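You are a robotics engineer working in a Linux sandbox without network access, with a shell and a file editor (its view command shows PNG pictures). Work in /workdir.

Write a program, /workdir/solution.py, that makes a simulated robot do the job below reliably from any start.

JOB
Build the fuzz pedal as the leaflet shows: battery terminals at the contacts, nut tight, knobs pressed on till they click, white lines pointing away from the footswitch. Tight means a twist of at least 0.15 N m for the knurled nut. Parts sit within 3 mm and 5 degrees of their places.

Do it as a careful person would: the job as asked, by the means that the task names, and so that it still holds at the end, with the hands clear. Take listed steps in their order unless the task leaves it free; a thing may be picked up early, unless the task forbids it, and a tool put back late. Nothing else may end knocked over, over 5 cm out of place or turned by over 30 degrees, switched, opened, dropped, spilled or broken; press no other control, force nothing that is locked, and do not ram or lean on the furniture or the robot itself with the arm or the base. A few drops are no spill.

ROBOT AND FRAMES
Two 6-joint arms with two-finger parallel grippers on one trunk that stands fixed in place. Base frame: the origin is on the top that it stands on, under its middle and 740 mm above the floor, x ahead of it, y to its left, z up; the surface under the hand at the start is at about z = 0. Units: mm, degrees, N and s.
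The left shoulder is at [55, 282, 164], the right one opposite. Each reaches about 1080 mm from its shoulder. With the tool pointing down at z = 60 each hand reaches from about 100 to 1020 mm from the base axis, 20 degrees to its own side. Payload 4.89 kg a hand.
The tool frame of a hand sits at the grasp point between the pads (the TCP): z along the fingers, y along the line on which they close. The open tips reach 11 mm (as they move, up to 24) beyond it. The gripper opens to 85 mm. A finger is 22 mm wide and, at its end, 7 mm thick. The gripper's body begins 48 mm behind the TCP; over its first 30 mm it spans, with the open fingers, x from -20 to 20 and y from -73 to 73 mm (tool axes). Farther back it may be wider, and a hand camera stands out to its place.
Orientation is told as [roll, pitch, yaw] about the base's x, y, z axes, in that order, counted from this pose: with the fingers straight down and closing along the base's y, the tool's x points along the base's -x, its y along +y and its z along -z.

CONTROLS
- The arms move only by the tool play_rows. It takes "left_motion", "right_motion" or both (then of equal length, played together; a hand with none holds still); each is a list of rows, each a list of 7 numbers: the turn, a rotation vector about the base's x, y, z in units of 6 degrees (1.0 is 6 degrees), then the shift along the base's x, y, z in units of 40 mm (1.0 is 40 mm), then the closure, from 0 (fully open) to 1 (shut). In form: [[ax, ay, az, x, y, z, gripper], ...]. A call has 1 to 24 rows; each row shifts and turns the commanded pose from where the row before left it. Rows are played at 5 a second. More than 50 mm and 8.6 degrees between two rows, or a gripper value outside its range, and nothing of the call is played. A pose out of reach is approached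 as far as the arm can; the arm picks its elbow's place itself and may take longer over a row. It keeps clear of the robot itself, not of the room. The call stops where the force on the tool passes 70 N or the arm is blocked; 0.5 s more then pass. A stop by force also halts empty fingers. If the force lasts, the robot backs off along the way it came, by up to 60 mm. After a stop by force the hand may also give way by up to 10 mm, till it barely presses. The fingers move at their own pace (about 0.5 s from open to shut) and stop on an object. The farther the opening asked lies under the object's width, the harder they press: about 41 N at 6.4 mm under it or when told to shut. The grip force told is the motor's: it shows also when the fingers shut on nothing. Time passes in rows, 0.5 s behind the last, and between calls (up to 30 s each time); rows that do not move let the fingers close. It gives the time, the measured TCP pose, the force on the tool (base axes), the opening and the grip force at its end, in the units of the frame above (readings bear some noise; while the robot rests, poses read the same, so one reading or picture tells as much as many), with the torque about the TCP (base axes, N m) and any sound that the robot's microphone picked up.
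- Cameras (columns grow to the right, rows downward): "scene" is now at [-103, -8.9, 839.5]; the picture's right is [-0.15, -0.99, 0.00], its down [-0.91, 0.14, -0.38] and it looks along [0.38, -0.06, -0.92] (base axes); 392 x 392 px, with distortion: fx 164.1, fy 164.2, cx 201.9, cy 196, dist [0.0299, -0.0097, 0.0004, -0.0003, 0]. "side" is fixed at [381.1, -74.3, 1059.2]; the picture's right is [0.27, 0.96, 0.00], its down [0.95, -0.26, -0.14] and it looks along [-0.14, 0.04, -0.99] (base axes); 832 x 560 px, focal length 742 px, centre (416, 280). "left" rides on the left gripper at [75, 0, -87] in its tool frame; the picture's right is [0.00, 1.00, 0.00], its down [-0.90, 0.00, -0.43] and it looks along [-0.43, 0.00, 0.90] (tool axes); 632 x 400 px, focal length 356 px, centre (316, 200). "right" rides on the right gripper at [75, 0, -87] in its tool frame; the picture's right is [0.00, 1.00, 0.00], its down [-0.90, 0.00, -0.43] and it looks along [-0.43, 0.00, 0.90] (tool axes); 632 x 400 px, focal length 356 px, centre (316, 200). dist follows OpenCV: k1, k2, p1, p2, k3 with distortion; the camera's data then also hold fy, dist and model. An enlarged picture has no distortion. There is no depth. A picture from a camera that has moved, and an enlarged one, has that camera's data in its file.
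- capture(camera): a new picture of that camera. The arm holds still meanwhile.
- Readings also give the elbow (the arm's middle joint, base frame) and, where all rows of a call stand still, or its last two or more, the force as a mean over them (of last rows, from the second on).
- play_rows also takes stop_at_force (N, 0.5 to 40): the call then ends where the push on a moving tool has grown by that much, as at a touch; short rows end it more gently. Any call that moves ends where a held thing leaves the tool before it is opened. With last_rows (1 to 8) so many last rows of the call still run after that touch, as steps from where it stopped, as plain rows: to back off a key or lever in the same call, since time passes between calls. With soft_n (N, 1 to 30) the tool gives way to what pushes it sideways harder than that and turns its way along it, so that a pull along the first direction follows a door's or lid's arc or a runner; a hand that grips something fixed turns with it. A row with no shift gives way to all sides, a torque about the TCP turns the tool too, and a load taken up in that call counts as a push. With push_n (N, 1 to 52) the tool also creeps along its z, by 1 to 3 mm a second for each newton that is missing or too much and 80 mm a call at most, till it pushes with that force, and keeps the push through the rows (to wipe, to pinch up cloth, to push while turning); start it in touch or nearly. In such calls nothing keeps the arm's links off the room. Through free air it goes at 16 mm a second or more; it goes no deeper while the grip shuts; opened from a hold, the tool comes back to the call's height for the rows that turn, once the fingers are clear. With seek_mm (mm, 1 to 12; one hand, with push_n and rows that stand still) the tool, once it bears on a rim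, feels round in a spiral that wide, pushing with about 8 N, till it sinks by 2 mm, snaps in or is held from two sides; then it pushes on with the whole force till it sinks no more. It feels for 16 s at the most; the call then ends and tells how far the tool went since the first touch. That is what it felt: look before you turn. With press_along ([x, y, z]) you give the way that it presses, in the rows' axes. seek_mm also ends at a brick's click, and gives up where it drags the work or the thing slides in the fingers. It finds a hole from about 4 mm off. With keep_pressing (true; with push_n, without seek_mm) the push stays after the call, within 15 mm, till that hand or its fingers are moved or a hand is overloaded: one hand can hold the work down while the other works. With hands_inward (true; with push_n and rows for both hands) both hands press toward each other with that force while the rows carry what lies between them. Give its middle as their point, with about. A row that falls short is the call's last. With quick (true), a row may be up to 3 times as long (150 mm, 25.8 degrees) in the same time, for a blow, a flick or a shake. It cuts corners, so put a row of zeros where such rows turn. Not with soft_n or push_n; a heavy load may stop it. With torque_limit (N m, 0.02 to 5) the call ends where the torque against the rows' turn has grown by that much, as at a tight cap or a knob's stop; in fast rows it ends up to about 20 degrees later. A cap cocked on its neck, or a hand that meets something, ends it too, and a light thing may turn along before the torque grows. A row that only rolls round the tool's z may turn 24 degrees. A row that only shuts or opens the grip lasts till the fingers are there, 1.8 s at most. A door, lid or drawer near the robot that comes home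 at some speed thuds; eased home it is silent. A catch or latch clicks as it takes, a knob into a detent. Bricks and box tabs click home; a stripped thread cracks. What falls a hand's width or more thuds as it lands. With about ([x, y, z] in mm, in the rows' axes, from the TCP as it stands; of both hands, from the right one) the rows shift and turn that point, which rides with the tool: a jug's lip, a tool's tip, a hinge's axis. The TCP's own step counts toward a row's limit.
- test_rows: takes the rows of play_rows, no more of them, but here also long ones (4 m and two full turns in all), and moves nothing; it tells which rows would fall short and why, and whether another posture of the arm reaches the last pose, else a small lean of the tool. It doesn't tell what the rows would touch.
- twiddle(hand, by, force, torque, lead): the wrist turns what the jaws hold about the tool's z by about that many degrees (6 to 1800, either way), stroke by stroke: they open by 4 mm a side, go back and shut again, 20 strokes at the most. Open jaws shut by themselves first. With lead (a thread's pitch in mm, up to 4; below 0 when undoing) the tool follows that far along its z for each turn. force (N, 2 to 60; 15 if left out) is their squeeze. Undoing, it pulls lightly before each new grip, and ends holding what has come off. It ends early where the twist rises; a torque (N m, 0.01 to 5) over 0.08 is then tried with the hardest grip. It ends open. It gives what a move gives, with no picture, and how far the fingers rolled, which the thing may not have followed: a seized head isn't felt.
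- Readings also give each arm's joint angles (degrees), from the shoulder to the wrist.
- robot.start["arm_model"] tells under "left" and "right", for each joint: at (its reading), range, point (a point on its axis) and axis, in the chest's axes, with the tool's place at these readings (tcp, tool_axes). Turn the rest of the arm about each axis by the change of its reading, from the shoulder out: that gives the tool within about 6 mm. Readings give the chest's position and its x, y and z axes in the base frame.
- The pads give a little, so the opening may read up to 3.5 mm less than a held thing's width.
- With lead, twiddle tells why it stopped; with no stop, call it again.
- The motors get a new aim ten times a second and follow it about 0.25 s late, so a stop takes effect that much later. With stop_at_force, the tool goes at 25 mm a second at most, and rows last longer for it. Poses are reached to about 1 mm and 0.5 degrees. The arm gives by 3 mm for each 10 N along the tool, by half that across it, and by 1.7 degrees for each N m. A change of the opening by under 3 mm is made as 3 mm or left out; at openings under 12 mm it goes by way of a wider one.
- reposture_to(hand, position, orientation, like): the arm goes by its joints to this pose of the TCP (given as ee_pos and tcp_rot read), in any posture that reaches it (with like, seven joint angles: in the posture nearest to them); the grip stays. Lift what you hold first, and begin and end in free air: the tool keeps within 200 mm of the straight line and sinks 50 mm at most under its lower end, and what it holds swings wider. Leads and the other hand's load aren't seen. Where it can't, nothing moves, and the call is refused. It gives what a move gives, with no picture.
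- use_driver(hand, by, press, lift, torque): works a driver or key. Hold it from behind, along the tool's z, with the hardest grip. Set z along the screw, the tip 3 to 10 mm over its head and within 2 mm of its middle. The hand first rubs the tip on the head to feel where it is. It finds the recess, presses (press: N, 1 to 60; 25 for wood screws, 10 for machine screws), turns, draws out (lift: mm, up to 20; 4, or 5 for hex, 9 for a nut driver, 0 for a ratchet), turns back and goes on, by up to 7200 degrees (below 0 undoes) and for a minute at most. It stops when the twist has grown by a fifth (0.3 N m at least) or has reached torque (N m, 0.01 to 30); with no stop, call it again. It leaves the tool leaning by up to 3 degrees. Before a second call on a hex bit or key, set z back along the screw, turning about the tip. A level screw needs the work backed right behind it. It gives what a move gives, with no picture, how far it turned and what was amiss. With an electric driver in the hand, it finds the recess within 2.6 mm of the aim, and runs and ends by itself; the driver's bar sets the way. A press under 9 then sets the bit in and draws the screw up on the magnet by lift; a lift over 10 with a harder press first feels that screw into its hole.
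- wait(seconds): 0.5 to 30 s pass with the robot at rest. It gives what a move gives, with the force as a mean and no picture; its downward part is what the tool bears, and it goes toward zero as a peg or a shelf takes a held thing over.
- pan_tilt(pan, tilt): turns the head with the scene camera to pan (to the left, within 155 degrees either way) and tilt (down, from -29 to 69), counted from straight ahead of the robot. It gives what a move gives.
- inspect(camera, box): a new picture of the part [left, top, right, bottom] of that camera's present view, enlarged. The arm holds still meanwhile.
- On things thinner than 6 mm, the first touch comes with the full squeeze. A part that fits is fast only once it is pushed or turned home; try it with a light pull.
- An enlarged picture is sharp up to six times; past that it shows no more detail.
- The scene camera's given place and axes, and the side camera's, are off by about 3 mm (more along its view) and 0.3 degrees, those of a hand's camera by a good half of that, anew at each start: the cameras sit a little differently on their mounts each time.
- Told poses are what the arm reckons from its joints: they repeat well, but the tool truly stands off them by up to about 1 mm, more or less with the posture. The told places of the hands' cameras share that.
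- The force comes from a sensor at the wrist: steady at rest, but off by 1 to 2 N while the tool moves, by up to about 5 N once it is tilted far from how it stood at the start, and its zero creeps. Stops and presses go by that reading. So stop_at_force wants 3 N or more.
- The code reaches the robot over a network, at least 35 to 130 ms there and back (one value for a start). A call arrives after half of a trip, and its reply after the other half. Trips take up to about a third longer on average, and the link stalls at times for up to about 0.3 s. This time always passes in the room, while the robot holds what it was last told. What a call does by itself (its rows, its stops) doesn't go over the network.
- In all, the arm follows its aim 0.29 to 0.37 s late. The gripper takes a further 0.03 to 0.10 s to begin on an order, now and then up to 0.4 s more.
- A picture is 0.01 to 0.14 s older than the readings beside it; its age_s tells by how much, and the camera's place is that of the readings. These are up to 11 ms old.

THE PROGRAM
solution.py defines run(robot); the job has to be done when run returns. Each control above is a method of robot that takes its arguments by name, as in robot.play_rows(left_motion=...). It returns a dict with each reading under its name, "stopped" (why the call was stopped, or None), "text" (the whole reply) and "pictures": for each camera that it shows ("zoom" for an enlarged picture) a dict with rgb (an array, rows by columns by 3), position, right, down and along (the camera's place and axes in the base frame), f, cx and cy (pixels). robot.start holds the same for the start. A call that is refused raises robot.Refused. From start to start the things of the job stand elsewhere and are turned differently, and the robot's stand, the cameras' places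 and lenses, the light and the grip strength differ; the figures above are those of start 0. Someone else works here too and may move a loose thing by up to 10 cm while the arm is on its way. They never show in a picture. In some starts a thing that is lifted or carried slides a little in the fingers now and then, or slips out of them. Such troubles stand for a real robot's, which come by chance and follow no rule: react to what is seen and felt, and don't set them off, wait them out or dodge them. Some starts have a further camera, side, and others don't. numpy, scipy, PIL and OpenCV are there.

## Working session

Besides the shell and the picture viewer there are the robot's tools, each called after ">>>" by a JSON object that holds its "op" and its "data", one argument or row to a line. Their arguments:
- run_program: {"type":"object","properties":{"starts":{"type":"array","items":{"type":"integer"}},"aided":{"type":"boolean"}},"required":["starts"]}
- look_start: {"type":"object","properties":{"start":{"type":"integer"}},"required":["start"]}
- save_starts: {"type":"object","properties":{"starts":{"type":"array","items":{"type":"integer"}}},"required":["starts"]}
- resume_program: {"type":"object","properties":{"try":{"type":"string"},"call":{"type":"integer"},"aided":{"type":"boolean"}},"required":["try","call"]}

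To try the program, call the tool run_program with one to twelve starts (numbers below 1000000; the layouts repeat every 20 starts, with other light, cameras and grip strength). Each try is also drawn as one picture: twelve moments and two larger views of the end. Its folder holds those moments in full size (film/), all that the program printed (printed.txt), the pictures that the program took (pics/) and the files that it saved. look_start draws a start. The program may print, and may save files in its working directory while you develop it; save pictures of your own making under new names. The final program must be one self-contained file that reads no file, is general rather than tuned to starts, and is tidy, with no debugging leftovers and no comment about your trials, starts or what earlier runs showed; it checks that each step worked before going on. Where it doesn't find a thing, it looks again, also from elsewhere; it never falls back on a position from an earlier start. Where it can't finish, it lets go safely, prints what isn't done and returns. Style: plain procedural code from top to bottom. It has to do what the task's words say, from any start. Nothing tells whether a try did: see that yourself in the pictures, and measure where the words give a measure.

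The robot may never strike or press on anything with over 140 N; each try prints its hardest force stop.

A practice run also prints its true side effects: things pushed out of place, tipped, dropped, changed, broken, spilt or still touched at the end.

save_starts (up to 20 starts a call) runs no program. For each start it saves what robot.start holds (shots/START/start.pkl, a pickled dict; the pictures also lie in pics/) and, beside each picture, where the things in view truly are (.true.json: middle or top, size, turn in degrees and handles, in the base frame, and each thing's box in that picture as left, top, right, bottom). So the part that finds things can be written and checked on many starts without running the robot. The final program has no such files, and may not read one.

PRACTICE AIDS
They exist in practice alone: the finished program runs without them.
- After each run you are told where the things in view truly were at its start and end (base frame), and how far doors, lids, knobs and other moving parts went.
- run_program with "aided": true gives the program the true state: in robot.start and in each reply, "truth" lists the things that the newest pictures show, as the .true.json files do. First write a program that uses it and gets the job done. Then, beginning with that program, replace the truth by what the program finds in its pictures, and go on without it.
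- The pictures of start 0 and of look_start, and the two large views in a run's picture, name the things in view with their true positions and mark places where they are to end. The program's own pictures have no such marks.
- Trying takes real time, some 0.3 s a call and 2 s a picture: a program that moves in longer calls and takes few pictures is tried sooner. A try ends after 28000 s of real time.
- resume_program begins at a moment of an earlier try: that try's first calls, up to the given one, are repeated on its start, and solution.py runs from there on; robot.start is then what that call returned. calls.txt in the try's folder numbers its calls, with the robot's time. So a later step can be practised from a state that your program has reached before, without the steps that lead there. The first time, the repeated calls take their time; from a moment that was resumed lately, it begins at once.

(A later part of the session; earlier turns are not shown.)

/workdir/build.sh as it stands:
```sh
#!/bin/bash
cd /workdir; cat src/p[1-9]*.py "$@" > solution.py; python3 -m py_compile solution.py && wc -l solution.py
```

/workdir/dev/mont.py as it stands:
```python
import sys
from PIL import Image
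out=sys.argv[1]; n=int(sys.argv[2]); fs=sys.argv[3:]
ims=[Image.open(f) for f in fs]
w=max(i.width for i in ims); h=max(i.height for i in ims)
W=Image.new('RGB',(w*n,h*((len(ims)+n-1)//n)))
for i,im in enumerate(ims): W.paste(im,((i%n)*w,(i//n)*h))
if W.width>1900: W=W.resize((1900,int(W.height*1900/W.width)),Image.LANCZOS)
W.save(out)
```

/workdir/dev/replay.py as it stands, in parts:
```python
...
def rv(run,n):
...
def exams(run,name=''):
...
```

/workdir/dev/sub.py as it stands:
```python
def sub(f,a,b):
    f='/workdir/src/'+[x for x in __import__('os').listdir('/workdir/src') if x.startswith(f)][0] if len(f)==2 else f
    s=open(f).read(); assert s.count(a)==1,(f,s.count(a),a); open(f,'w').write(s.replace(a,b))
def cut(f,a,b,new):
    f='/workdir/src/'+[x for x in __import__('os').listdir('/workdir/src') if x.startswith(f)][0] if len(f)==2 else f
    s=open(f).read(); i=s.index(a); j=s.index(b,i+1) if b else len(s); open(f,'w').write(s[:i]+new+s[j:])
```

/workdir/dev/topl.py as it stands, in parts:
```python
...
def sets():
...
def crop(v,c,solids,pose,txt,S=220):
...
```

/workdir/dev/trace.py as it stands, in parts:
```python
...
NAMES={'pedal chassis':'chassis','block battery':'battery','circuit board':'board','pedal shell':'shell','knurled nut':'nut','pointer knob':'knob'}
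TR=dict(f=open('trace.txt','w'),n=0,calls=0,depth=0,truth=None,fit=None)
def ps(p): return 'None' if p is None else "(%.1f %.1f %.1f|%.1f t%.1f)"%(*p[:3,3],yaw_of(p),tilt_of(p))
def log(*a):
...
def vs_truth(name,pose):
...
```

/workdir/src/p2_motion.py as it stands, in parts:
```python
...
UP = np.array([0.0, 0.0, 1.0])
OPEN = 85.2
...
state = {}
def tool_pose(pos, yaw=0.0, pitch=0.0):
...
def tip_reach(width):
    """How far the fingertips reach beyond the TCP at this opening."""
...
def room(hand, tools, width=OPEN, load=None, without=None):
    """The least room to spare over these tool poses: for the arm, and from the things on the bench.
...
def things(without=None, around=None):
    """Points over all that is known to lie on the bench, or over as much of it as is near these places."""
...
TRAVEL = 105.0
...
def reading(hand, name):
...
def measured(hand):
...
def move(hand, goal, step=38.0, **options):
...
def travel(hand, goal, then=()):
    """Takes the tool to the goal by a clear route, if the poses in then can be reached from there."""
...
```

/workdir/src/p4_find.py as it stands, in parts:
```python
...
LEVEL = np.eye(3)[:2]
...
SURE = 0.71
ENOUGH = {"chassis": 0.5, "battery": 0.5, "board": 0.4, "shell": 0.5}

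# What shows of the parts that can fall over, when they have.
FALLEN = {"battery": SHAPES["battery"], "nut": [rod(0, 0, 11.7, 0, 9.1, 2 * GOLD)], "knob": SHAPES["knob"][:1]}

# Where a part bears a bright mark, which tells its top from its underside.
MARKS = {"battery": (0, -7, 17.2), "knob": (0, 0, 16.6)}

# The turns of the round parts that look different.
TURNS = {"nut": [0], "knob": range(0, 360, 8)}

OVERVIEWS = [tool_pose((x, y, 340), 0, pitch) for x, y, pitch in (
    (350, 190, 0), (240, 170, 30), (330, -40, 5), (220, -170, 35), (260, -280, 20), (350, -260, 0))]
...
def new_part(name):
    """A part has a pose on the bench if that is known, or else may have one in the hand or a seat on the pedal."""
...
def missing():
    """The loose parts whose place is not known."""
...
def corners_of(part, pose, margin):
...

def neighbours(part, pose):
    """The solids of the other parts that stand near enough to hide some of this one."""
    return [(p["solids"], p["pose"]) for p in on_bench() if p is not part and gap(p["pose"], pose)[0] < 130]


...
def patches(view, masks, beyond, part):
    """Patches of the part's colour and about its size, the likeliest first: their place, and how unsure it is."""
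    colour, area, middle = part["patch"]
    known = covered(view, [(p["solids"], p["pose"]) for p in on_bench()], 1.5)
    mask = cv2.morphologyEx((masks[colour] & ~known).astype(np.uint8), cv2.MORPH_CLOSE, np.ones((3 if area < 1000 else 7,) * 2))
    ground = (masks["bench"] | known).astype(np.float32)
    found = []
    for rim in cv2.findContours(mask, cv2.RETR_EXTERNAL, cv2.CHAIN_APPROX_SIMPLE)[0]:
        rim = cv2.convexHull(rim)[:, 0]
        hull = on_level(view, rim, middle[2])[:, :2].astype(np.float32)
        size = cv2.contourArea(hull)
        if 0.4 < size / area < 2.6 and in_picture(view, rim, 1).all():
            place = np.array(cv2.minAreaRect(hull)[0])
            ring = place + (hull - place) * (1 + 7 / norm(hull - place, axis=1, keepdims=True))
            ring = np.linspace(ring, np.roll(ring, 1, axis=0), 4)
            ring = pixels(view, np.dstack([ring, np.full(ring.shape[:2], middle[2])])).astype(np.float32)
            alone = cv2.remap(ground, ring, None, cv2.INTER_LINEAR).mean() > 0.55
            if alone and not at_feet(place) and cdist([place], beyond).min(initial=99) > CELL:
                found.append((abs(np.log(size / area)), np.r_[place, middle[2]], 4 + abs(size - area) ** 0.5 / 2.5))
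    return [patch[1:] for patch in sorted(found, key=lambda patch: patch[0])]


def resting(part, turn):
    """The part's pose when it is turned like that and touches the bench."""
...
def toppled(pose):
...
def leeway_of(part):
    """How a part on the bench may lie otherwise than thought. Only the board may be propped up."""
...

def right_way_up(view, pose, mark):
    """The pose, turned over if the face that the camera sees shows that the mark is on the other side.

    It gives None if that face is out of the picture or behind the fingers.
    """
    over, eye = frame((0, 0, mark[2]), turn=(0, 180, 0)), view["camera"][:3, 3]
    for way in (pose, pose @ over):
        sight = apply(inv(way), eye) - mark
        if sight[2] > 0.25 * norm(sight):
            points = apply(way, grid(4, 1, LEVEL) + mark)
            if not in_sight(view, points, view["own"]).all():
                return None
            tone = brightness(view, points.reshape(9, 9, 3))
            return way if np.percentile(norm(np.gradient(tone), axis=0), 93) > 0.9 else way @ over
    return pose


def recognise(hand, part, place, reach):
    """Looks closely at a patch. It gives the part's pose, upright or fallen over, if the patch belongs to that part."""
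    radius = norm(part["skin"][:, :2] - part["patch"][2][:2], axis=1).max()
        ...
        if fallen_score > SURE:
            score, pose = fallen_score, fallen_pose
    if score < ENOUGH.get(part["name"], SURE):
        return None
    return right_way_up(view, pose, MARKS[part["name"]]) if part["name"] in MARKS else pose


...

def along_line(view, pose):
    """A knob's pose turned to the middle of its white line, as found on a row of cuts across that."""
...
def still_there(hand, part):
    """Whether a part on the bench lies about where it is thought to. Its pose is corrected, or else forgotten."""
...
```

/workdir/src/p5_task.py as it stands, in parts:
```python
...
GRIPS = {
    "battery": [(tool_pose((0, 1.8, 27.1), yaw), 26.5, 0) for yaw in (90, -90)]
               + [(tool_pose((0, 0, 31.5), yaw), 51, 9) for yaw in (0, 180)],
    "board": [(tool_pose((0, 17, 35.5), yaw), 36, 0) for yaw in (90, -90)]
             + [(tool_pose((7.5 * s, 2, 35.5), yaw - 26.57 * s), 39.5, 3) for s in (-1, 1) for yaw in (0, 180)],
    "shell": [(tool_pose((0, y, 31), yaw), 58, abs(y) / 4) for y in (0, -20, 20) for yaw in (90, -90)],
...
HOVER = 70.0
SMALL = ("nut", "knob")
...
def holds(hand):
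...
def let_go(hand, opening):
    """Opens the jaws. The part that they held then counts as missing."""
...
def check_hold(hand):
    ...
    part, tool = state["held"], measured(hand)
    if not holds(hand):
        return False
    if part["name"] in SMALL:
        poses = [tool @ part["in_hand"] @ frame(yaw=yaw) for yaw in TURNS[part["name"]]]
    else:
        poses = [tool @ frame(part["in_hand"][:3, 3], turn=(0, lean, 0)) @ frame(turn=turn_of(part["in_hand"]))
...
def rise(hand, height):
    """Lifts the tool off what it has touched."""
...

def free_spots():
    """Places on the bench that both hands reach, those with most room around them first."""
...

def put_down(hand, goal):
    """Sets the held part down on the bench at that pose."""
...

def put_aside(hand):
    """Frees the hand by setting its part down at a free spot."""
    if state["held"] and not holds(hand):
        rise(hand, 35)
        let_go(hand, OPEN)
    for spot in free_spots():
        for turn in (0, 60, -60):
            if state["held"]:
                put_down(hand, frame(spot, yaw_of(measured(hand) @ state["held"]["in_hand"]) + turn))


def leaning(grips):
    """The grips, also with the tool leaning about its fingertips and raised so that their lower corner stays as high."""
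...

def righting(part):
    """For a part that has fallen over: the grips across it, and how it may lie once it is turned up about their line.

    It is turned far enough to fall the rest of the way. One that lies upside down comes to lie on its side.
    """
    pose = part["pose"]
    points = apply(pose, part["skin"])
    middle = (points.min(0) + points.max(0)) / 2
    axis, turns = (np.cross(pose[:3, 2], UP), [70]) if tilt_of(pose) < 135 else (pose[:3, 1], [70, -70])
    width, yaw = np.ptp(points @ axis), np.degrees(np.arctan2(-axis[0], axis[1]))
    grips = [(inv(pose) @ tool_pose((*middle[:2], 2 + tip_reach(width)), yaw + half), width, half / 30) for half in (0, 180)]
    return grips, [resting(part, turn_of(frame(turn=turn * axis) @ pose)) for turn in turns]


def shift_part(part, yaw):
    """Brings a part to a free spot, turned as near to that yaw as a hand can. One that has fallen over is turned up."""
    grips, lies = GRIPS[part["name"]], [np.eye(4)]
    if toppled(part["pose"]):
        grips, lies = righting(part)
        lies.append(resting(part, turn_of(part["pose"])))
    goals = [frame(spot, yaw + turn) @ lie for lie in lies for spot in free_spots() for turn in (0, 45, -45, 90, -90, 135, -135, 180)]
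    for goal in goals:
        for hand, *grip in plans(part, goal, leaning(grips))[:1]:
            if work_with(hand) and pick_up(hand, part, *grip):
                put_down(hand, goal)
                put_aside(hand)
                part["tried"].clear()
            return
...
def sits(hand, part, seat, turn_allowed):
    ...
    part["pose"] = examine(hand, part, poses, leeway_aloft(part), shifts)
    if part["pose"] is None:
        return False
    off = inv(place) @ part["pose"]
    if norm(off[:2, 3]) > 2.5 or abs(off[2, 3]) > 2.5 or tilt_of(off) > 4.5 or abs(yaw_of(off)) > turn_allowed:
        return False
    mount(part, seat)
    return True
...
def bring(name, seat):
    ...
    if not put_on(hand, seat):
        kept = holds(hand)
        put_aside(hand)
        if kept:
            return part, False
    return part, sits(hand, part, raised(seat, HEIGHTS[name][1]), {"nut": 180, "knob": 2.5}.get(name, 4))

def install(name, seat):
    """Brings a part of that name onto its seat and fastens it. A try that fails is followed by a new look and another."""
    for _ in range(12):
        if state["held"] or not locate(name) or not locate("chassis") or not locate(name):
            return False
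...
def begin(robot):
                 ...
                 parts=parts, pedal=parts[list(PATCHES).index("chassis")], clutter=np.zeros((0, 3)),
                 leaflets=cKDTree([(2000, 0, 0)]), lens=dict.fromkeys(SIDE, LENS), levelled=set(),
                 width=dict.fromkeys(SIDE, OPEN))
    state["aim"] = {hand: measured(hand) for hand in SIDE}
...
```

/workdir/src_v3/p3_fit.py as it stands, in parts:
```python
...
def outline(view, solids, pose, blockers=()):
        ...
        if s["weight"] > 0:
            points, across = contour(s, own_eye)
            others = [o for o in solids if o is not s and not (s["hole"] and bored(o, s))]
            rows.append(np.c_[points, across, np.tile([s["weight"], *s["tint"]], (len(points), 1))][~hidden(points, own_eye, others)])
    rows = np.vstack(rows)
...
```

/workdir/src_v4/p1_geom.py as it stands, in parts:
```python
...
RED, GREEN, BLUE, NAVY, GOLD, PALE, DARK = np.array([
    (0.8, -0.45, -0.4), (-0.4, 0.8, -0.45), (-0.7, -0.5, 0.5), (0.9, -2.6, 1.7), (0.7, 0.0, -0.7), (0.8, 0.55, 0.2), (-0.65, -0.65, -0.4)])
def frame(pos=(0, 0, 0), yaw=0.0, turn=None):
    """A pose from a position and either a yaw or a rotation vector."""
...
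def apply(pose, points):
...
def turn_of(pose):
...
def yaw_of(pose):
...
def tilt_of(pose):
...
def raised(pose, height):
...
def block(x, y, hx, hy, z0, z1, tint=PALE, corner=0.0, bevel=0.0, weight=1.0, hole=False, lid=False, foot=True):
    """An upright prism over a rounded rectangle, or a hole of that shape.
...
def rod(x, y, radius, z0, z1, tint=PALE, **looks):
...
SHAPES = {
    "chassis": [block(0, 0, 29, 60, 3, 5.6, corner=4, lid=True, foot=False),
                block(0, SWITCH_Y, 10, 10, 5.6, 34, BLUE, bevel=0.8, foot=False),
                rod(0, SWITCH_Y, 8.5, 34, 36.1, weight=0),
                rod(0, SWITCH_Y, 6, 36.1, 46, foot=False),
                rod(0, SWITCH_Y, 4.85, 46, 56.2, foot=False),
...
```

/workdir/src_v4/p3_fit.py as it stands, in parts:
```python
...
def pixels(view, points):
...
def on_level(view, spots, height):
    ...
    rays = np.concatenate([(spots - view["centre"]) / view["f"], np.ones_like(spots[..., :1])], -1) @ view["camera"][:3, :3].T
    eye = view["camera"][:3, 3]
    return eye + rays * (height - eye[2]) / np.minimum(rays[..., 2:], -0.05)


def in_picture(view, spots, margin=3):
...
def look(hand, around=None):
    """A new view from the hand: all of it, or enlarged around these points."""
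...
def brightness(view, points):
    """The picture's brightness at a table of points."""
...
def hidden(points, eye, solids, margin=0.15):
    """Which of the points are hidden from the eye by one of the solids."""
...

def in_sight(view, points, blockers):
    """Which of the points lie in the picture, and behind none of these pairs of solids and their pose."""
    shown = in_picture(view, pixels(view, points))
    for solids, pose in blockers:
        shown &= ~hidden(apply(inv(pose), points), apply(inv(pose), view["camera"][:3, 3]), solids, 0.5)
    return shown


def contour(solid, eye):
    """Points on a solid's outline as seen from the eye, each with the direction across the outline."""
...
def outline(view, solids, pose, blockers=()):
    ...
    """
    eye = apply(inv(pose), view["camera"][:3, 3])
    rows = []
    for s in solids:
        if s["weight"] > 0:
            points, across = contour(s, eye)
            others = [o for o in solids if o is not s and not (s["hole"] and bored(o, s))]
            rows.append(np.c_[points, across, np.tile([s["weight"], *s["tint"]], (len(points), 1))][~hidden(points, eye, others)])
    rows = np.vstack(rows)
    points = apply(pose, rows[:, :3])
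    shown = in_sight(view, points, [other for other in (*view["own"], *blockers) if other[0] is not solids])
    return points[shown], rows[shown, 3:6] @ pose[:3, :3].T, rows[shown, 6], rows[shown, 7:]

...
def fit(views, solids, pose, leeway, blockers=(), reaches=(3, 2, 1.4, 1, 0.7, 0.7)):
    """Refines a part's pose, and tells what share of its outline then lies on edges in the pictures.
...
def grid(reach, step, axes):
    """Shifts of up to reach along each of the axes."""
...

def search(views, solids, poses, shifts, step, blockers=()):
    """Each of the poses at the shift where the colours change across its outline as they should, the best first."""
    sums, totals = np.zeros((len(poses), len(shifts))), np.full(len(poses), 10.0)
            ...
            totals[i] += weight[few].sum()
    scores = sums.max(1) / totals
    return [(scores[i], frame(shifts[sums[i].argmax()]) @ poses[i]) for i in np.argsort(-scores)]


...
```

```bash
cd /workdir && cat > /tmp/e1.py <<'EOF'
exec(open('/workdir/dev/sub.py').read())
sub('p3','''def search(views, solids, poses, shifts, step, blockers=()):
    """Each of the poses at the shift where the colours change across its outline as they should, the best first."""''','''def scored(views, solids, poses, shifts, step, blockers=()):
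    """Each of the poses at the shift where the colours change across its outline as they should, with its score."""''')
sub('p3','''    scores = sums.max(1) / totals
    return [(scores[i], frame(shifts[sums[i].argmax()]) @ poses[i]) for i in np.argsort(-scores)]
''','''    return [(row.max() / total, frame(shifts[row.argmax()]) @ pose) for row, total, pose in zip(sums, totals, poses)]


def search(*arguments):
    """The scored poses, the best first."""
    return sorted(scored(*arguments), key=lambda found: -found[0])
''')
cut('p4','# What shows of the parts that can fall over','# The turns of the round parts','''# What shows of the parts that can fall over, when they have.
FALLEN = {"battery": SHAPES["battery"], "nut": [rod(0, 0, 11.7, 0, 9.1, 2 * GOLD)],
          "knob": [*SHAPES["knob"], block(0, 8.55, 1.05, 0.15, 1.3, 15.3, weight=3)]}

# How they may come to rest: tipped by so much, after a spin about their own upright.
LIES = {"battery": [(0, 0), (90, 0)], "nut": [(0, 0), (90, 0)],
        "knob": [(0, 0), (180, 0), *[(90, spin) for spin in range(0, 360, 15)]]}
LABEL = (0, -7, 17.2)

''')
cut('p4','def right_way_up','def recognise','''def label_up(views, pose):
    """The battery's pose, turned over if the broad face that is best in view shows the label to be on the other one."""
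    over = frame((0, 0, LABEL[2]), turn=(0, 180, 0))
    sights = [(apply(inv(way), view["camera"][:3, 3]) - LABEL, view, way) for view in views for way in (pose, pose @ over)]
    _, view, way = max(sights, key=lambda sight: sight[0][2] / norm(sight[0]))
    tone = brightness(view, apply(way, (grid(4, 1, LEVEL) + LABEL).reshape(9, 9, 3)))
    return way if np.percentile(norm(np.gradient(tone), axis=0), 93) > 0.9 else way @ over


''')
sub('p4','''    if score < ENOUGH.get(part["name"], SURE):
        return None
    return right_way_up(view, pose, MARKS[part["name"]]) if part["name"] in MARKS else pose
''','''    return pose if score > ENOUGH.get(part["name"], SURE) else None
''')
sub('p4','''def along_line(view, pose):''','''def likeliest_lie(views, part, middle):
    """The part's pose with its middle near that place, lying in the way that agrees best with all of the views."""
    solids, blockers, poses = FALLEN[part["name"]], neighbours(part, part["pose"]), []
    for tip, spin in LIES[part["name"]]:
        lie = resting(part, turn_of(frame(turn=(0, tip, 0)) @ frame(yaw=spin)))
        poses += [frame((*middle[:2], 0), yaw) @ frame((*-middle_of(part, lie)[:2], 0)) @ lie for yaw in range(0, 360, 10)]
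    found = [scored([view], solids, poses, grid(4, 1, LEVEL), 0.8, blockers) for view in views]
    best = np.argmax([sum(score for score, _ in row) for row in zip(*found)])
    pose = fit(views, solids, found[0][best][1], leeway_of(part), blockers)[0]
    return label_up(views, pose) if part["name"] == "battery" else pose


def study(hand, part):
    """Looks at a part from all round, to tell whether and how it has fallen over."""
    middle = middle_of(part, part["pose"])
    tools = [tool_pose((*middle[:2], TRAVEL), yaw) @ frame((50, 0, 0)) for yaw in (-135, -45, 45, 135)]
    views = [look(hand, corners_of(part, part["pose"], 8)) for tool in tools if travel(hand, tool)]
    if views:
        part["pose"] = likeliest_lie(views, part, middle)


def along_line(view, pose):''')
sub('p4','''def neighbours(part, pose):''','''def middle_of(part, pose):
    return corners_of(part, pose, 0).mean(0)


def neighbours(part, pose):''')
cut('p3','def in_sight','def contour','')
sub('p3','''    eye = apply(inv(pose), view["camera"][:3, 3])
    rows = []''','''    eye = view["camera"][:3, 3]
    own_eye = apply(inv(pose), eye)
    rows = []''')
sub('p3','contour(s, eye)\n','contour(s, own_eye)\n')
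sub('p3','[~hidden(points, eye, others)]','[~hidden(points, own_eye, others)]')
sub('p3','''    shown = in_sight(view, points, [other for other in (*view["own"], *blockers) if other[0] is not solids])
''','''    shown = in_picture(view, pixels(view, points))
    for others, place in (*view["own"], *blockers):
        if others is not solids:
            shown &= ~hidden(apply(inv(place), points), apply(inv(place), eye), others, 0.5)
''')
EOF
python3 /tmp/e1.py
cat > /tmp/t3.py <<'EOF'
exec(open('dev/topl.py').read())
state['parts']=[]
S=[(n,np.array(t['centre'],float),[rv('033_s'+r if not r.startswith('0') else r,k)[0] for r,k in vs[:5]]) for n,t,vs in sets()]
S.append(('knob',np.array([204.6,85.5,8.4]),[rv('035_start62',k)[0] for k in (183,184,186,187,189)]))
def job(i):
    name,c,views=S[i]; part=new_part(name); part['pose']=frame(c); out=[]; t0=time.time()
    for sub in ((0,1,2,3,4),(0,1),(2,3,4),(0,2,4),(1,3)):
        out.append(likeliest_lie([views[k] for k in sub],part,c+(1.5,-1.5,0)))
    ims=[crop(v,c,FALLEN[name],out[0],'%d'%i,150) for v in views]
    return name,[(round(tilt_of(p)),round(np.degrees(np.arctan2(p[1,2],p[0,2])))) for p in out],round(time.time()-t0),np.hstack(ims)
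with Pool(2) as P: R=P.map(job,range(len(S)))
for r in R: print(r[:3])
K=[r[3] for r in R if r[0]=='knob']; K+=[K[0]*0]*(len(K)%2)
cv2.imwrite('/tmp/m1.png',np.vstack([np.hstack(K[i:i+2]) for i in range(0,len(K),2)])[:,:,::-1])
EOF
time OMP_NUM_THREADS=1 python3 /tmp/t3.py
```

```text
('nut', [(90, 5), (90, -177), (90, -174), (90, 5), (90, -174)], 1)
('knob', [(90, 163), (90, -15), (90, 163), (90, 162), (90, -14)], 18)
('knob', [(90, 60), (90, 60), (90, -121), (90, -120), (90, 59)], 18)
('knob', [(90, 26), (90, 26), (90, 26), (90, 26), (90, 26)], 18)
('nut', [(90, -90), (90, -84), (90, 89), (90, 89), (90, -84)], 1)
('knob', [(90, 61), (90, 58), (90, 60), (90, 61), (90, -124)], 18)
('knob', [(90, -2), (90, -2), (90, -2), (90, -2), (90, -1)], 18)
('knob', [(90, -179), (90, -179), (90, -179), (90, -179), (90, 1)], 18)
('nut', [(90, 44), (90, -137), (90, 44), (90, 43), (90, 46)], 1)
('knob', [(90, 56), (90, 55), (90, 61), (90, 55), (90, 58)], 18)
('knob', [(90, 47), (90, 50), (90, 47), (90, 48), (90, 48)], 18)
('knob', [(90, 55), (90, 53), (90, 53), (90, 54), (90, 53)], 18)
('nut', [(90, 90), (90, -90), (90, 89), (90, 90), (90, 91)], 1)
('knob', [(90, 89), (90, -96), (90, 82), (90, 85), (90, 84)], 18)
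('knob', [(90, -119), (90, -117), (90, -119), (90, -119), (90, -118)], 18)
('knob', [(90, 91), (90, 90), (90, 91), (90, 90), (90, 89)], 18)
('knob', [(90, 42), (90, 43), (90, 40), (90, 42), (90, 42)], 18)
real	2m7.755s
user	3m57.395s
sys	0m0.286s
```

View /tmp/m1.png

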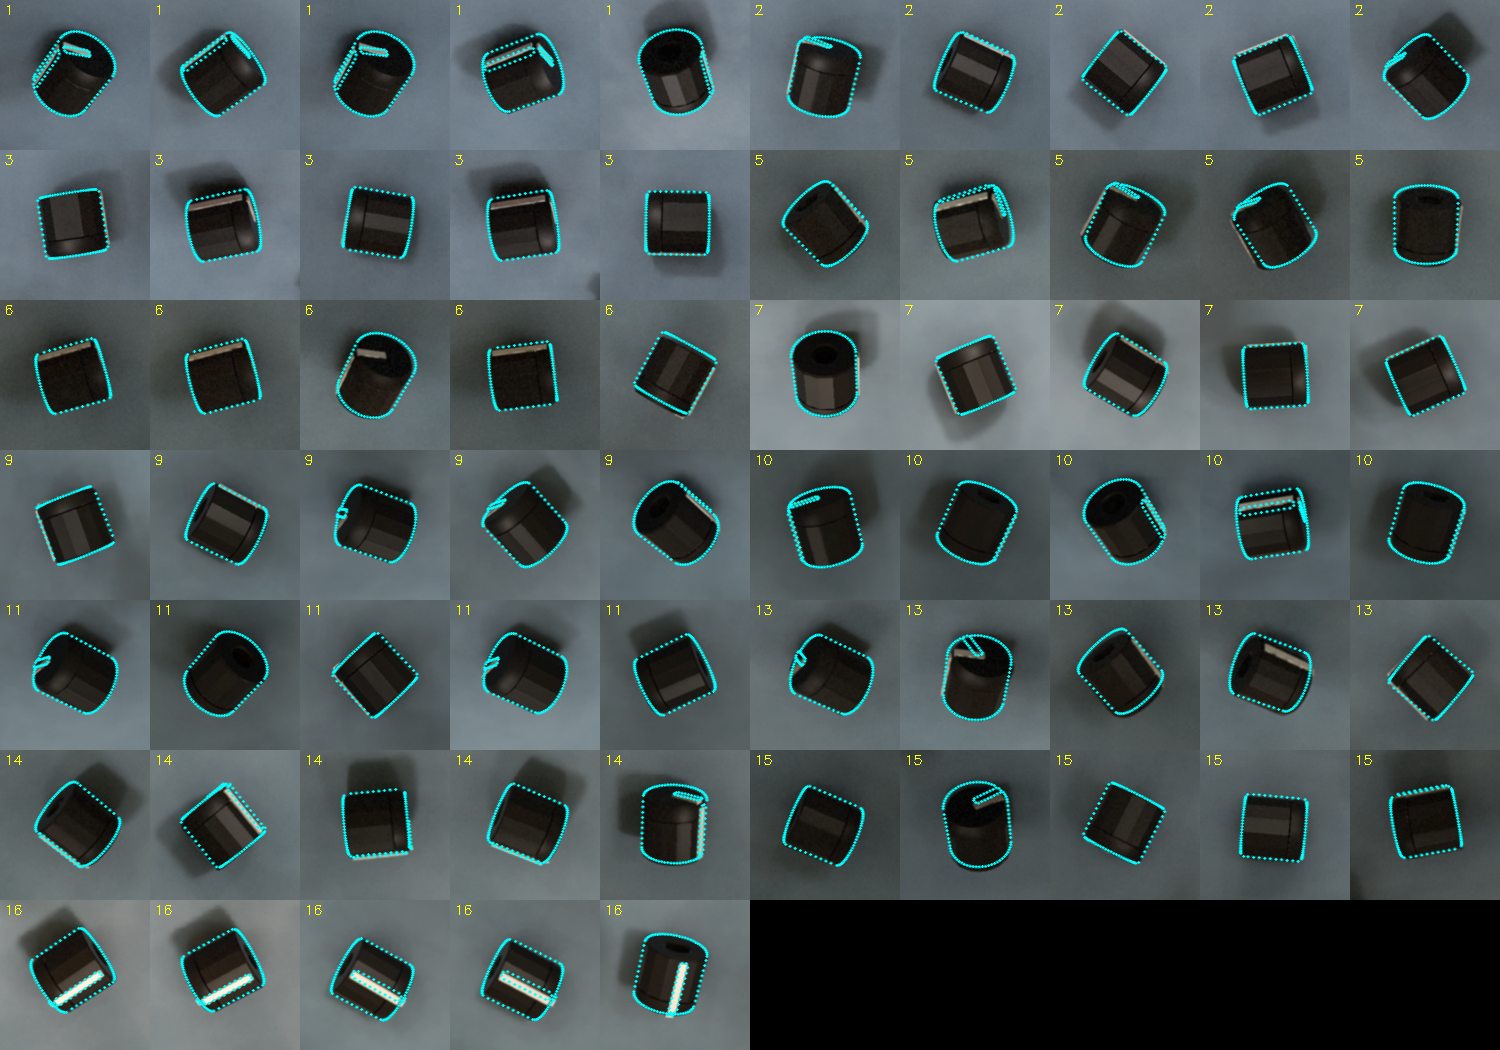

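```bash
cd /workdir && cat > /tmp/e1.py <<'EOF'
exec(open('/workdir/dev/sub.py').read())
cut('p4','# What shows of the parts that can fall over','# The turns of the round parts','''# What shows of the parts that can fall over, when they have.
FALLEN = {"battery": SHAPES["battery"], "nut": [rod(0, 0, 11.7, 0, 9.1, 2 * GOLD)], "knob": SHAPES["knob"][:1]}

# Where a part bears a bright mark, which tells its top from its underside.
MARKS = {"battery": (0, -7, 17.2), "knob": (0, 0, 16.4)}

''')
cut('p4','def label_up','def recognise','')
cut('p4','def likeliest_lie','def along_line','''def right_way_up(views, pose, mark):
    """The pose, or that pose turned over, whichever puts the mark on the face that shows one."""
    ways, signs = (pose, pose @ frame((0, 0, mark[2]), turn=(0, 180, 0))), []
    for way in ways:
        contrasts = []
        for view in views:
            sight = apply(inv(way), view["camera"][:3, 3]) - mark
            if sight[2] > 0.3 * norm(sight):
                tone = brightness(view, apply(way, grid(4, 0.5, LEVEL) + mark)[None])
                contrasts.append(np.percentile(tone, 95) / np.percentile(tone, 70) - 1)
        signs.append(max(contrasts, default=0.1))
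    print(np.round(signs,2),end=' ')
    return ways[np.argmax(signs)]


def likeliest_lie(views, part, middle):
    """The part's pose with its middle near that place, upright or fallen over as agrees best with all of the views."""
    solids, blockers = FALLEN[part["name"]], neighbours(part, part["pose"])
    poses = [frame((*middle[:2], 0), yaw) @ frame((*-middle_of(part, lie)[:2], 0)) @ lie
             for lie in (np.eye(4), resting(part, (0, 90, 0))) for yaw in range(0, 360, 6)]
    found = [scored([view], solids, poses, grid(4, 0.8, LEVEL), 0.8, blockers) for view in views]
    best = np.argmax([sum(score for score, _ in row) for row in zip(*found)])
    pose = fit(views, solids, found[0][best][1], leeway_of(part), blockers)[0]
    return right_way_up(views, pose, MARKS[part["name"]]) if part["name"] in MARKS else pose


def study(hand, part):
    """Looks at a part from all round, to tell whether and how it has fallen over."""
    middle = middle_of(part, part["pose"])
    tools = [tool_pose((*middle[:2], TRAVEL), yaw) @ frame((50, 0, 0)) for yaw in (-135, -45, 45, 135)]
    views = [look(hand, corners_of(part, part["pose"], 8)) for tool in tools if travel(hand, tool)]
    if views:
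        part["pose"] = likeliest_lie(views, part, middle)
        if not toppled(part["pose"]):
            still_there(hand, part)


''')
EOF
python3 /tmp/e1.py
cat > /tmp/t3.py <<'EOF'
exec(open('dev/topl.py').read())
state['parts']=[]
S=[(n,np.array(t['centre'],float),[rv('033_s'+r if not r.startswith('0') else r,k)[0] for r,k in vs[:5]]) for n,t,vs in sets()]
S.append(('knob',np.array([204.6,85.5,8.4]),[rv('035_start62',k)[0] for k in (183,184,186,187,189)]))
def single(run,ns):
    vs=[rv(run,k) for k in ns]; e=vs[0][1]; part=new_part(e[1]['name']); p=e[2][0] if e[0]=='exam' else None
    S.append((part['name'],middle_of(part,p),[v for v,_ in vs]))
for a in (('035_start62',(124,125)),('035_start62',(146,147)),('035_start62',(135,136)),('034_start41',(151,152)),('034_start41',(199,200)),('035_start62',(79,80)),('035_start62',(96,97)),('034_start41',(77,78))): single(*a)
for run in ('035_start60','035_start61','035_start63','035_start65','031_start52'):
    single(run,[n for n,k,p,t in exams(run,'battery') if k=='exam'][:1])
single('031_start52',[n for n,k,p,t in exams('031_start52','battery') if k=='exam' and n>25][:1])
for i,(name,c,views) in enumerate(S):
    if name=='nut': continue
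    part=new_part(name); part['pose']=frame(c); out=[]; t0=time.time(); print(i,name,end=' ')
    for sub in ((0,1,2,3,4),(0,1),(2,3,4)) if len(views)==5 else [range(len(views))]:
        p=likeliest_lie([views[k] for k in sub],part,c+(1.5,-1.5,0)); print((round(tilt_of(p)),round(np.degrees(np.arctan2(p[1,2],p[0,2])))),end='  ')
    print()
EOF
time OMP_NUM_THREADS=1 python3 /tmp/t3.py
```

```text
1 knob [2.61 0.09] (90, 165)  [2.62 0.1 ] (90, 166)  [2.61 0.08] (90, 165)  
2 knob [1.41 0.1 ] (90, 59)  [0.1  1.46] (90, 58)  [0.1 0.1] (90, 59)  
3 knob [0.1 0.1] (90, -154)  [0.1 0.1] (90, 26)  [0.1 0.1] (90, -154)  
5 knob [0.06 1.29] (90, 57)  [0.1 0.1] (90, -124)  [0.47 1.22] (90, 55)  
6 knob [2.18 0.1 ] (90, 178)  [0.1 0.1] (90, 178)  [0.1  2.17] (90, 178)  
7 knob [0.1  0.07] (90, -179)  [0.07 0.1 ] (90, -179)  [0.1 0.1] (90, -179)  
9 knob [0.09 0.1 ] (90, 55)  [0.1 0.1] (90, 55)  [0.08 0.1 ] (90, 55)  
10 knob [0.17 1.08] (90, 48)  [1.14 0.05] (90, 48)  [0.17 0.1 ] (90, -132)  
11 knob [0.17 1.59] (90, 51)  [0.13 1.6 ] (90, 52)  [1.54 0.1 ] (90, 51)  
13 knob [2.06 0.08] (90, 84)  [2.06 0.1 ] (90, 85)  [0.1 0.1] (90, 83)  
14 knob [0.1  1.25] (90, -117)  [0.1 0.1] (90, 64)  [0.1  1.11] (90, -118)  
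15 knob [1.59 0.1 ] (90, 91)  [1.59 0.1 ] (90, 90)  [0.1 0.1] (90, 91)  
16 knob [0.04 0.1 ] (90, 42)  [0.1 0.1] (90, -137)  [0.04 0.1 ] (90, 40)  
17 knob [0.09 0.1 ] (180, 5)  
18 knob [0.03 0.1 ] (90, 72)  
19 knob [0.08 0.1 ] (180, 49)  
20 knob [0.11 0.1 ] (0, 126)  
21 knob [0.1 0.1] (90, 35)  
22 knob [2.46 0.1 ] (0, -132)  
23 knob [1.98 0.1 ] (0, -24)  
24 knob [0.1  0.08] (90, 56)  
25 battery [0.37 0.1 ] (0, -72)  
26 battery [0.59 0.1 ] (0, 32)  
27 battery [0.43 0.1 ] (0, 24)  
28 battery [0.6 0.1] (0, 167)  
29 battery [0.41 0.1 ] (0, 109)  
30 battery [0.01 0.1 ] (180, -162)  
real	0m21.427s
user	0m21.189s
sys	0m0.195s
```

```bash
cd /workdir && cat > /tmp/e1.py <<'EOF'
exec(open('/workdir/dev/sub.py').read())
sub('p4','''            if sight[2] > 0.3 * norm(sight):
                tone = brightness(view, apply(way, grid(4, 0.5, LEVEL) + mark)[None])
                contrasts.append(np.percentile(tone, 95) / np.percentile(tone, 70) - 1)
        signs.append(max(contrasts, default=0.1))
''','''            if sight[2] > 0.33 * norm(sight):
                tone = brightness(view, apply(way, grid(4.5, 0.5, LEVEL) + mark)[None])
                contrasts.append(np.percentile(tone, 95) / np.percentile(tone, 60))
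        signs.append(max(contrasts, default=1.3))
''')
EOF
python3 /tmp/e1.py; OMP_NUM_THREADS=1 python3 /tmp/t3.py | sed 's/([0-9]*, [-0-9]*)//g'; python3 dev/mont.py /tmp/m1.png 2 runs/035_start52/v043.jpg runs/035_start52/v045.jpg; sed -n '/^11[0-9] /p;/^12[0-9] /p' runs/035_start52/trace.txt | grep exam | cut -c1-140
```

```text
1 knob [3.71 1.11]   [3.72 1.3 ]   [3.73 1.11]   
2 knob [2.52 1.3 ]   [1.3  2.51]   [1.3 1.3]   
3 knob [1.3 1.3]   [1.3 1.3]   [1.3 1.3]   
5 knob [1.09 1.3 ]   [1.3 1.3]   [1.73 1.3 ]   
6 knob [3.31 1.3 ]   [1.3 1.3]   [1.3 3.3]   
7 knob [1.3  1.07]   [1.08 1.3 ]   [1.3 1.3]   
9 knob [1.1 1.3]   [1.3 1.3]   [1.09 1.3 ]   
10 knob [1.15 2.3 ]   [2.28 1.3 ]   [1.15 1.3 ]   
11 knob [1.13 2.65]   [1.11 2.64]   [2.56 1.3 ]   
13 knob [3.15 1.11]   [3.15 1.3 ]   [1.3 1.1]   
14 knob [1.3 2.5]   [1.3 1.3]   [1.3  2.47]   
15 knob [2.67 1.3 ]   [2.67 1.3 ]   [1.3 1.3]   
16 knob [1.04 1.3 ]   [1.3 1.3]   [1.05 1.3 ]   
17 knob [1.09 1.3 ]   
18 knob [1.03 1.3 ]   
19 knob [1.07 1.3 ]   
20 knob [1.08 1.3 ]   
21 knob [1.3 1.3]   
22 knob [3.49 1.3 ]   
23 knob [3.  1.3]   
24 knob [1.3  1.11]   
25 battery [1.87 1.3 ]   
26 battery [1.96 1.3 ]   
27 battery [1.87 1.3 ]   
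28 battery [2.15 1.3 ]   
29 battery [1.7 1.3]   
30 battery [1.02 1.3 ]   
112   exam board share 0.94 score 0.74 (362.0 -83.1 0.9|90.6 t0.3) n566  moved 1.6 0.3  v041 
116   exam board share 0.83 score 0.80 (362.1 -83.2 0.3|90.6 t0.2) n538  moved 0.7 0.2  v042 
118   exam board share 0.83 score 0.77 (361.9 -83.2 0.6|90.3 t0.3) n385  moved 0.3 0.4  v043 
122   exam chassis share 0.80 score 0.91 (441.0 13.4 -0.0|57.5 t0.0) n757  moved 0.5 0.0  v044 
123   exam board share 0.50 score 0.45 (476.0 -8.0 97.9|55.9 t1.5) n385 held moved 0.7 2.3 FAIL v045 
```

View /tmp/m1.png

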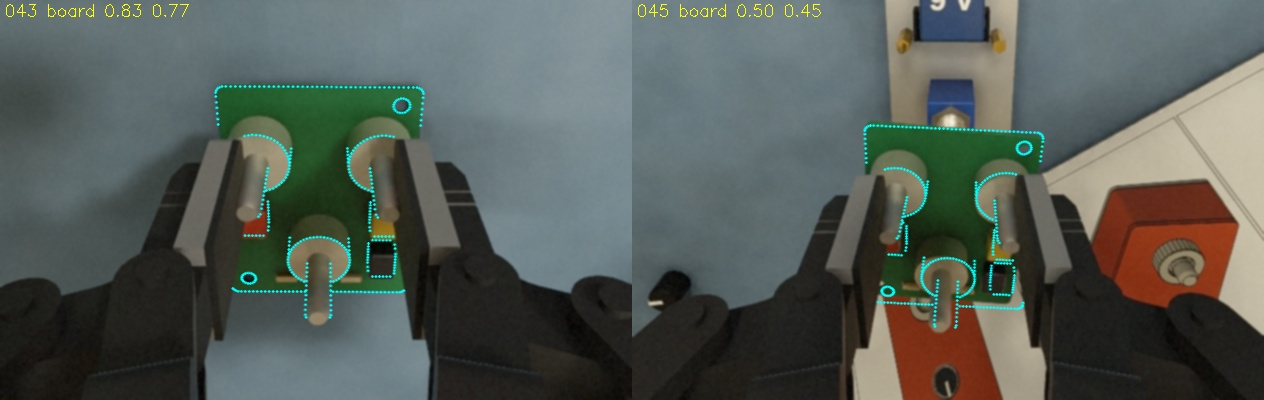

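```bash
cd /workdir && cat > /tmp/e1.py <<'EOF'
exec(open('/workdir/dev/sub.py').read())
sub('p4',"    print(np.round(signs,2),end=' ')\n","")
sub('p4','''    """The pose, or that pose turned over, whichever puts the mark on the face that shows one."""''','''    """The pose, or that pose turned over, whichever puts the mark on the face that shows more of a bright spot.

    A face that no view shows ranks between a blank one and a marked one.
    """''')
sub('p4','''for yaw in (-135, -45, 45, 135)]
    views = [look(hand, corners_of(part, part["pose"], 8)) for tool in tools if travel(hand, tool)]
    if views:''','''for yaw in range(-150, 180, 60)]
    views = [look(hand, corners_of(part, part["pose"], 8)) for tool in tools if travel(hand, tool)]
    if len(views) > 1:''')
sub('p4','''.mean() > 0.55
''','''.mean() > (0.55 if area < 1000 else 0.2)
''')
cut('p5','def free_spots','def put_down','''def space_around(spots, without=None):
    """How far each of these places on the bench is from the nearest thing."""
    return cKDTree(np.vstack([things(without), state["leaflets"].data[::7]])[:, :2]).query(spots[:, :2])[0]


def free_spots():
    """Places on the bench that both hands reach, those with most room around them first."""
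    spots = grid(90, 30, LEVEL) + (300, 0, 0)
    return spots[np.argsort(-space_around(spots))][:4]


def set_down(hand, depth):
    """Lowers the held part by that much at most, till it stands on something, and lets go of it.

    If it is not in the hand any more, or is let go leaning, it counts as dropped.
    """
    part = state["held"]
    if holds(hand):
        move(hand, raised(state["aim"][hand], -depth), 2, stop_at_force=4, give=10)
    pose = measured(hand) @ part["in_hand"]
    if holds(hand) and tilt_of(pose) < 12:
        part["pose"] = frame((*pose[:2, 3], 0), yaw_of(pose))
    else:
        state["dropped"].add(part["name"])
    let_go(hand, min(max(reading(hand, "width") + 16, 30), OPEN))
    rise(hand, HOVER)


''')
cut('p5','def put_aside','def leaning','''def put_aside(hand):
    """Frees the hand by setting its part down at a free spot."""
    for spot in free_spots():
        for turn in (0, 60, -60):
            if state["held"] and holds(hand):
                put_down(hand, frame(spot, yaw_of(measured(hand) @ state["held"]["in_hand"]) + turn))
    if state["held"] and not holds(hand):
        set_down(hand, 0)


''')
cut('p5','def righting','''    for goal in goals:''','''def righting(part):
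    """For a part that has fallen over: the grips across it, and how it may lie once it is turned up about their line.

    It is turned far enough to fall the rest of the way. One that lies upside down comes to lie on its side.
    """
    pose = part["pose"]
    axis, turns = (np.cross(pose[:3, 2], UP), [70]) if tilt_of(pose) < 135 else (pose[:3, 1], [70, -70])
    width, yaw = np.ptp(apply(pose, part["skin"]) @ axis), np.degrees(np.arctan2(-axis[0], axis[1]))
    place = (*middle_of(part, pose)[:2], 2 + tip_reach(width))
    grips = [(inv(pose) @ tool_pose(place, yaw + half), width, half / 30) for half in (0, 180)]
    return grips, [resting(part, turn_of(frame(turn=turn * axis) @ pose)) for turn in turns]


def shift_part(part, yaw):
    """Brings a part to a free spot, turned as near to that yaw as a hand can.

    One that has fallen over is turned up, and that where it lies if there is room.
    """
    grips, lies, goals = GRIPS[part["name"]], [np.eye(4)], []
    if toppled(part["pose"]):
        grips, lies = righting(part)
        here = middle_of(part, part["pose"]) * (1, 1, 0)
        if space_around(here[None], part)[0] > 45:
            goals = [frame(here) @ lie for lie in lies]
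        lies, yaw = [*lies, resting(part, turn_of(part["pose"]))], 0
    goals += [frame(spot, yaw + turn) @ lie for lie in lies for spot in free_spots() for turn in (0, 45, -45, 90, -90, 135, -135, 180)]
''')
sub('p5','''        if not holds(hand):
            return False
        if touched and measured(hand)[2, 3] - tool[2, 3] - rest < (8 if part["name"] in SMALL else 2.5):
            if part["name"] not in SMALL:
''','''        if not holds(hand) or (touched and measured(hand)[2, 3] - tool[2, 3] - rest < (8 if part["name"] in SMALL else 2.5)):
            if holds(hand) and part["name"] not in SMALL:
''')
sub('p5','''        kept = holds(hand)
        put_aside(hand)
        if kept:
            return part, False
''','''        put_aside(hand)
        return part, False
''')
sub('p5','''        if part["pose"] is None:
            survey(state["hand"])
    return False
''','''        if part["pose"] is None:
            survey(state["hand"])
            for loose in locate(name) if name in FALLEN and name in state["dropped"] else ():
                study(state["hand"], loose)
    return False
''')
sub('p5','for _ in range(12):\n        if state["held"]','for _ in range(15):\n        if state["held"]')
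sub('p5','levelled=set(),\n                 width','levelled=set(),\n                 dropped=set(), width')
EOF
python3 /tmp/e1.py
cat > dev/drop.py <<'EOF'


# ---- dev: lets parts fall in mid-carry, to practise the recovery
DROP=dict(rng=None,plan=None,armed=None)
_pick=pick_up
def pick_up(hand,part,*a):
    if DROP['rng'] is None:
        DROP['rng']=np.random.default_rng(int(np.asarray(state['robot'].start['pictures']['left']['rgb']).sum()))
        DROP['plan']=list(DROP_PLAN)
    r=_pick(hand,part,*a)
    if r and part['name'] in DROP['plan'] and tilt_of(measured(hand)@part['in_hand'])<45:
        DROP['plan'].remove(part['name']); DROP['armed']=DROP['rng'].uniform(0.25,1.0)
    return r
_call2=call
def call(control,**a):
    key=[k for k in a if 'motion' in k]
    if control=='play_rows' and DROP['armed'] and len(a[key[0]])>2:
        rows=a[key[0]]; k=max(1,int(DROP['armed']*len(rows))-1); DROP['armed']=None; hand=key[0].split('_')[0]
        w=(reading(hand,'width')+10)/OPEN
        a[key[0]]=[[*r[:6],r[6] if i<k else 1-w] for i,r in enumerate(rows)]
        _call2(control,**a); log('#### dropped',state['held']['name'],'row',k,'of',len(rows))
        r=_call2(control,**{key[0]:[[0,0,0,0,0,0,1.0]]}); state['reading']=r; return dict(r,stopped='dropped')
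    return _call2(control,**a)
_survey=survey
def survey(hand):
    _survey(hand)
    if state['dropped'] and TR['truth']:
        for p in missing(): log('#### missing',p['name'],[(q['centre'],q['yaw'],q['tilt']) for q in TR['truth'] if NAMES.get(q['name'])==p['name']])
_study=study
def study(hand,part):
    c=TR['calls']; _study(hand,part); log('study',part['name'],ps(part['pose']),'calls',TR['calls']-c,vs_truth(part['name'],part['pose']))
DROP_PLAN=('battery','board','shell','nut','knob')
EOF
./build.sh dev/trace.py dev/drop.py
```

```text
1592 solution.py
```

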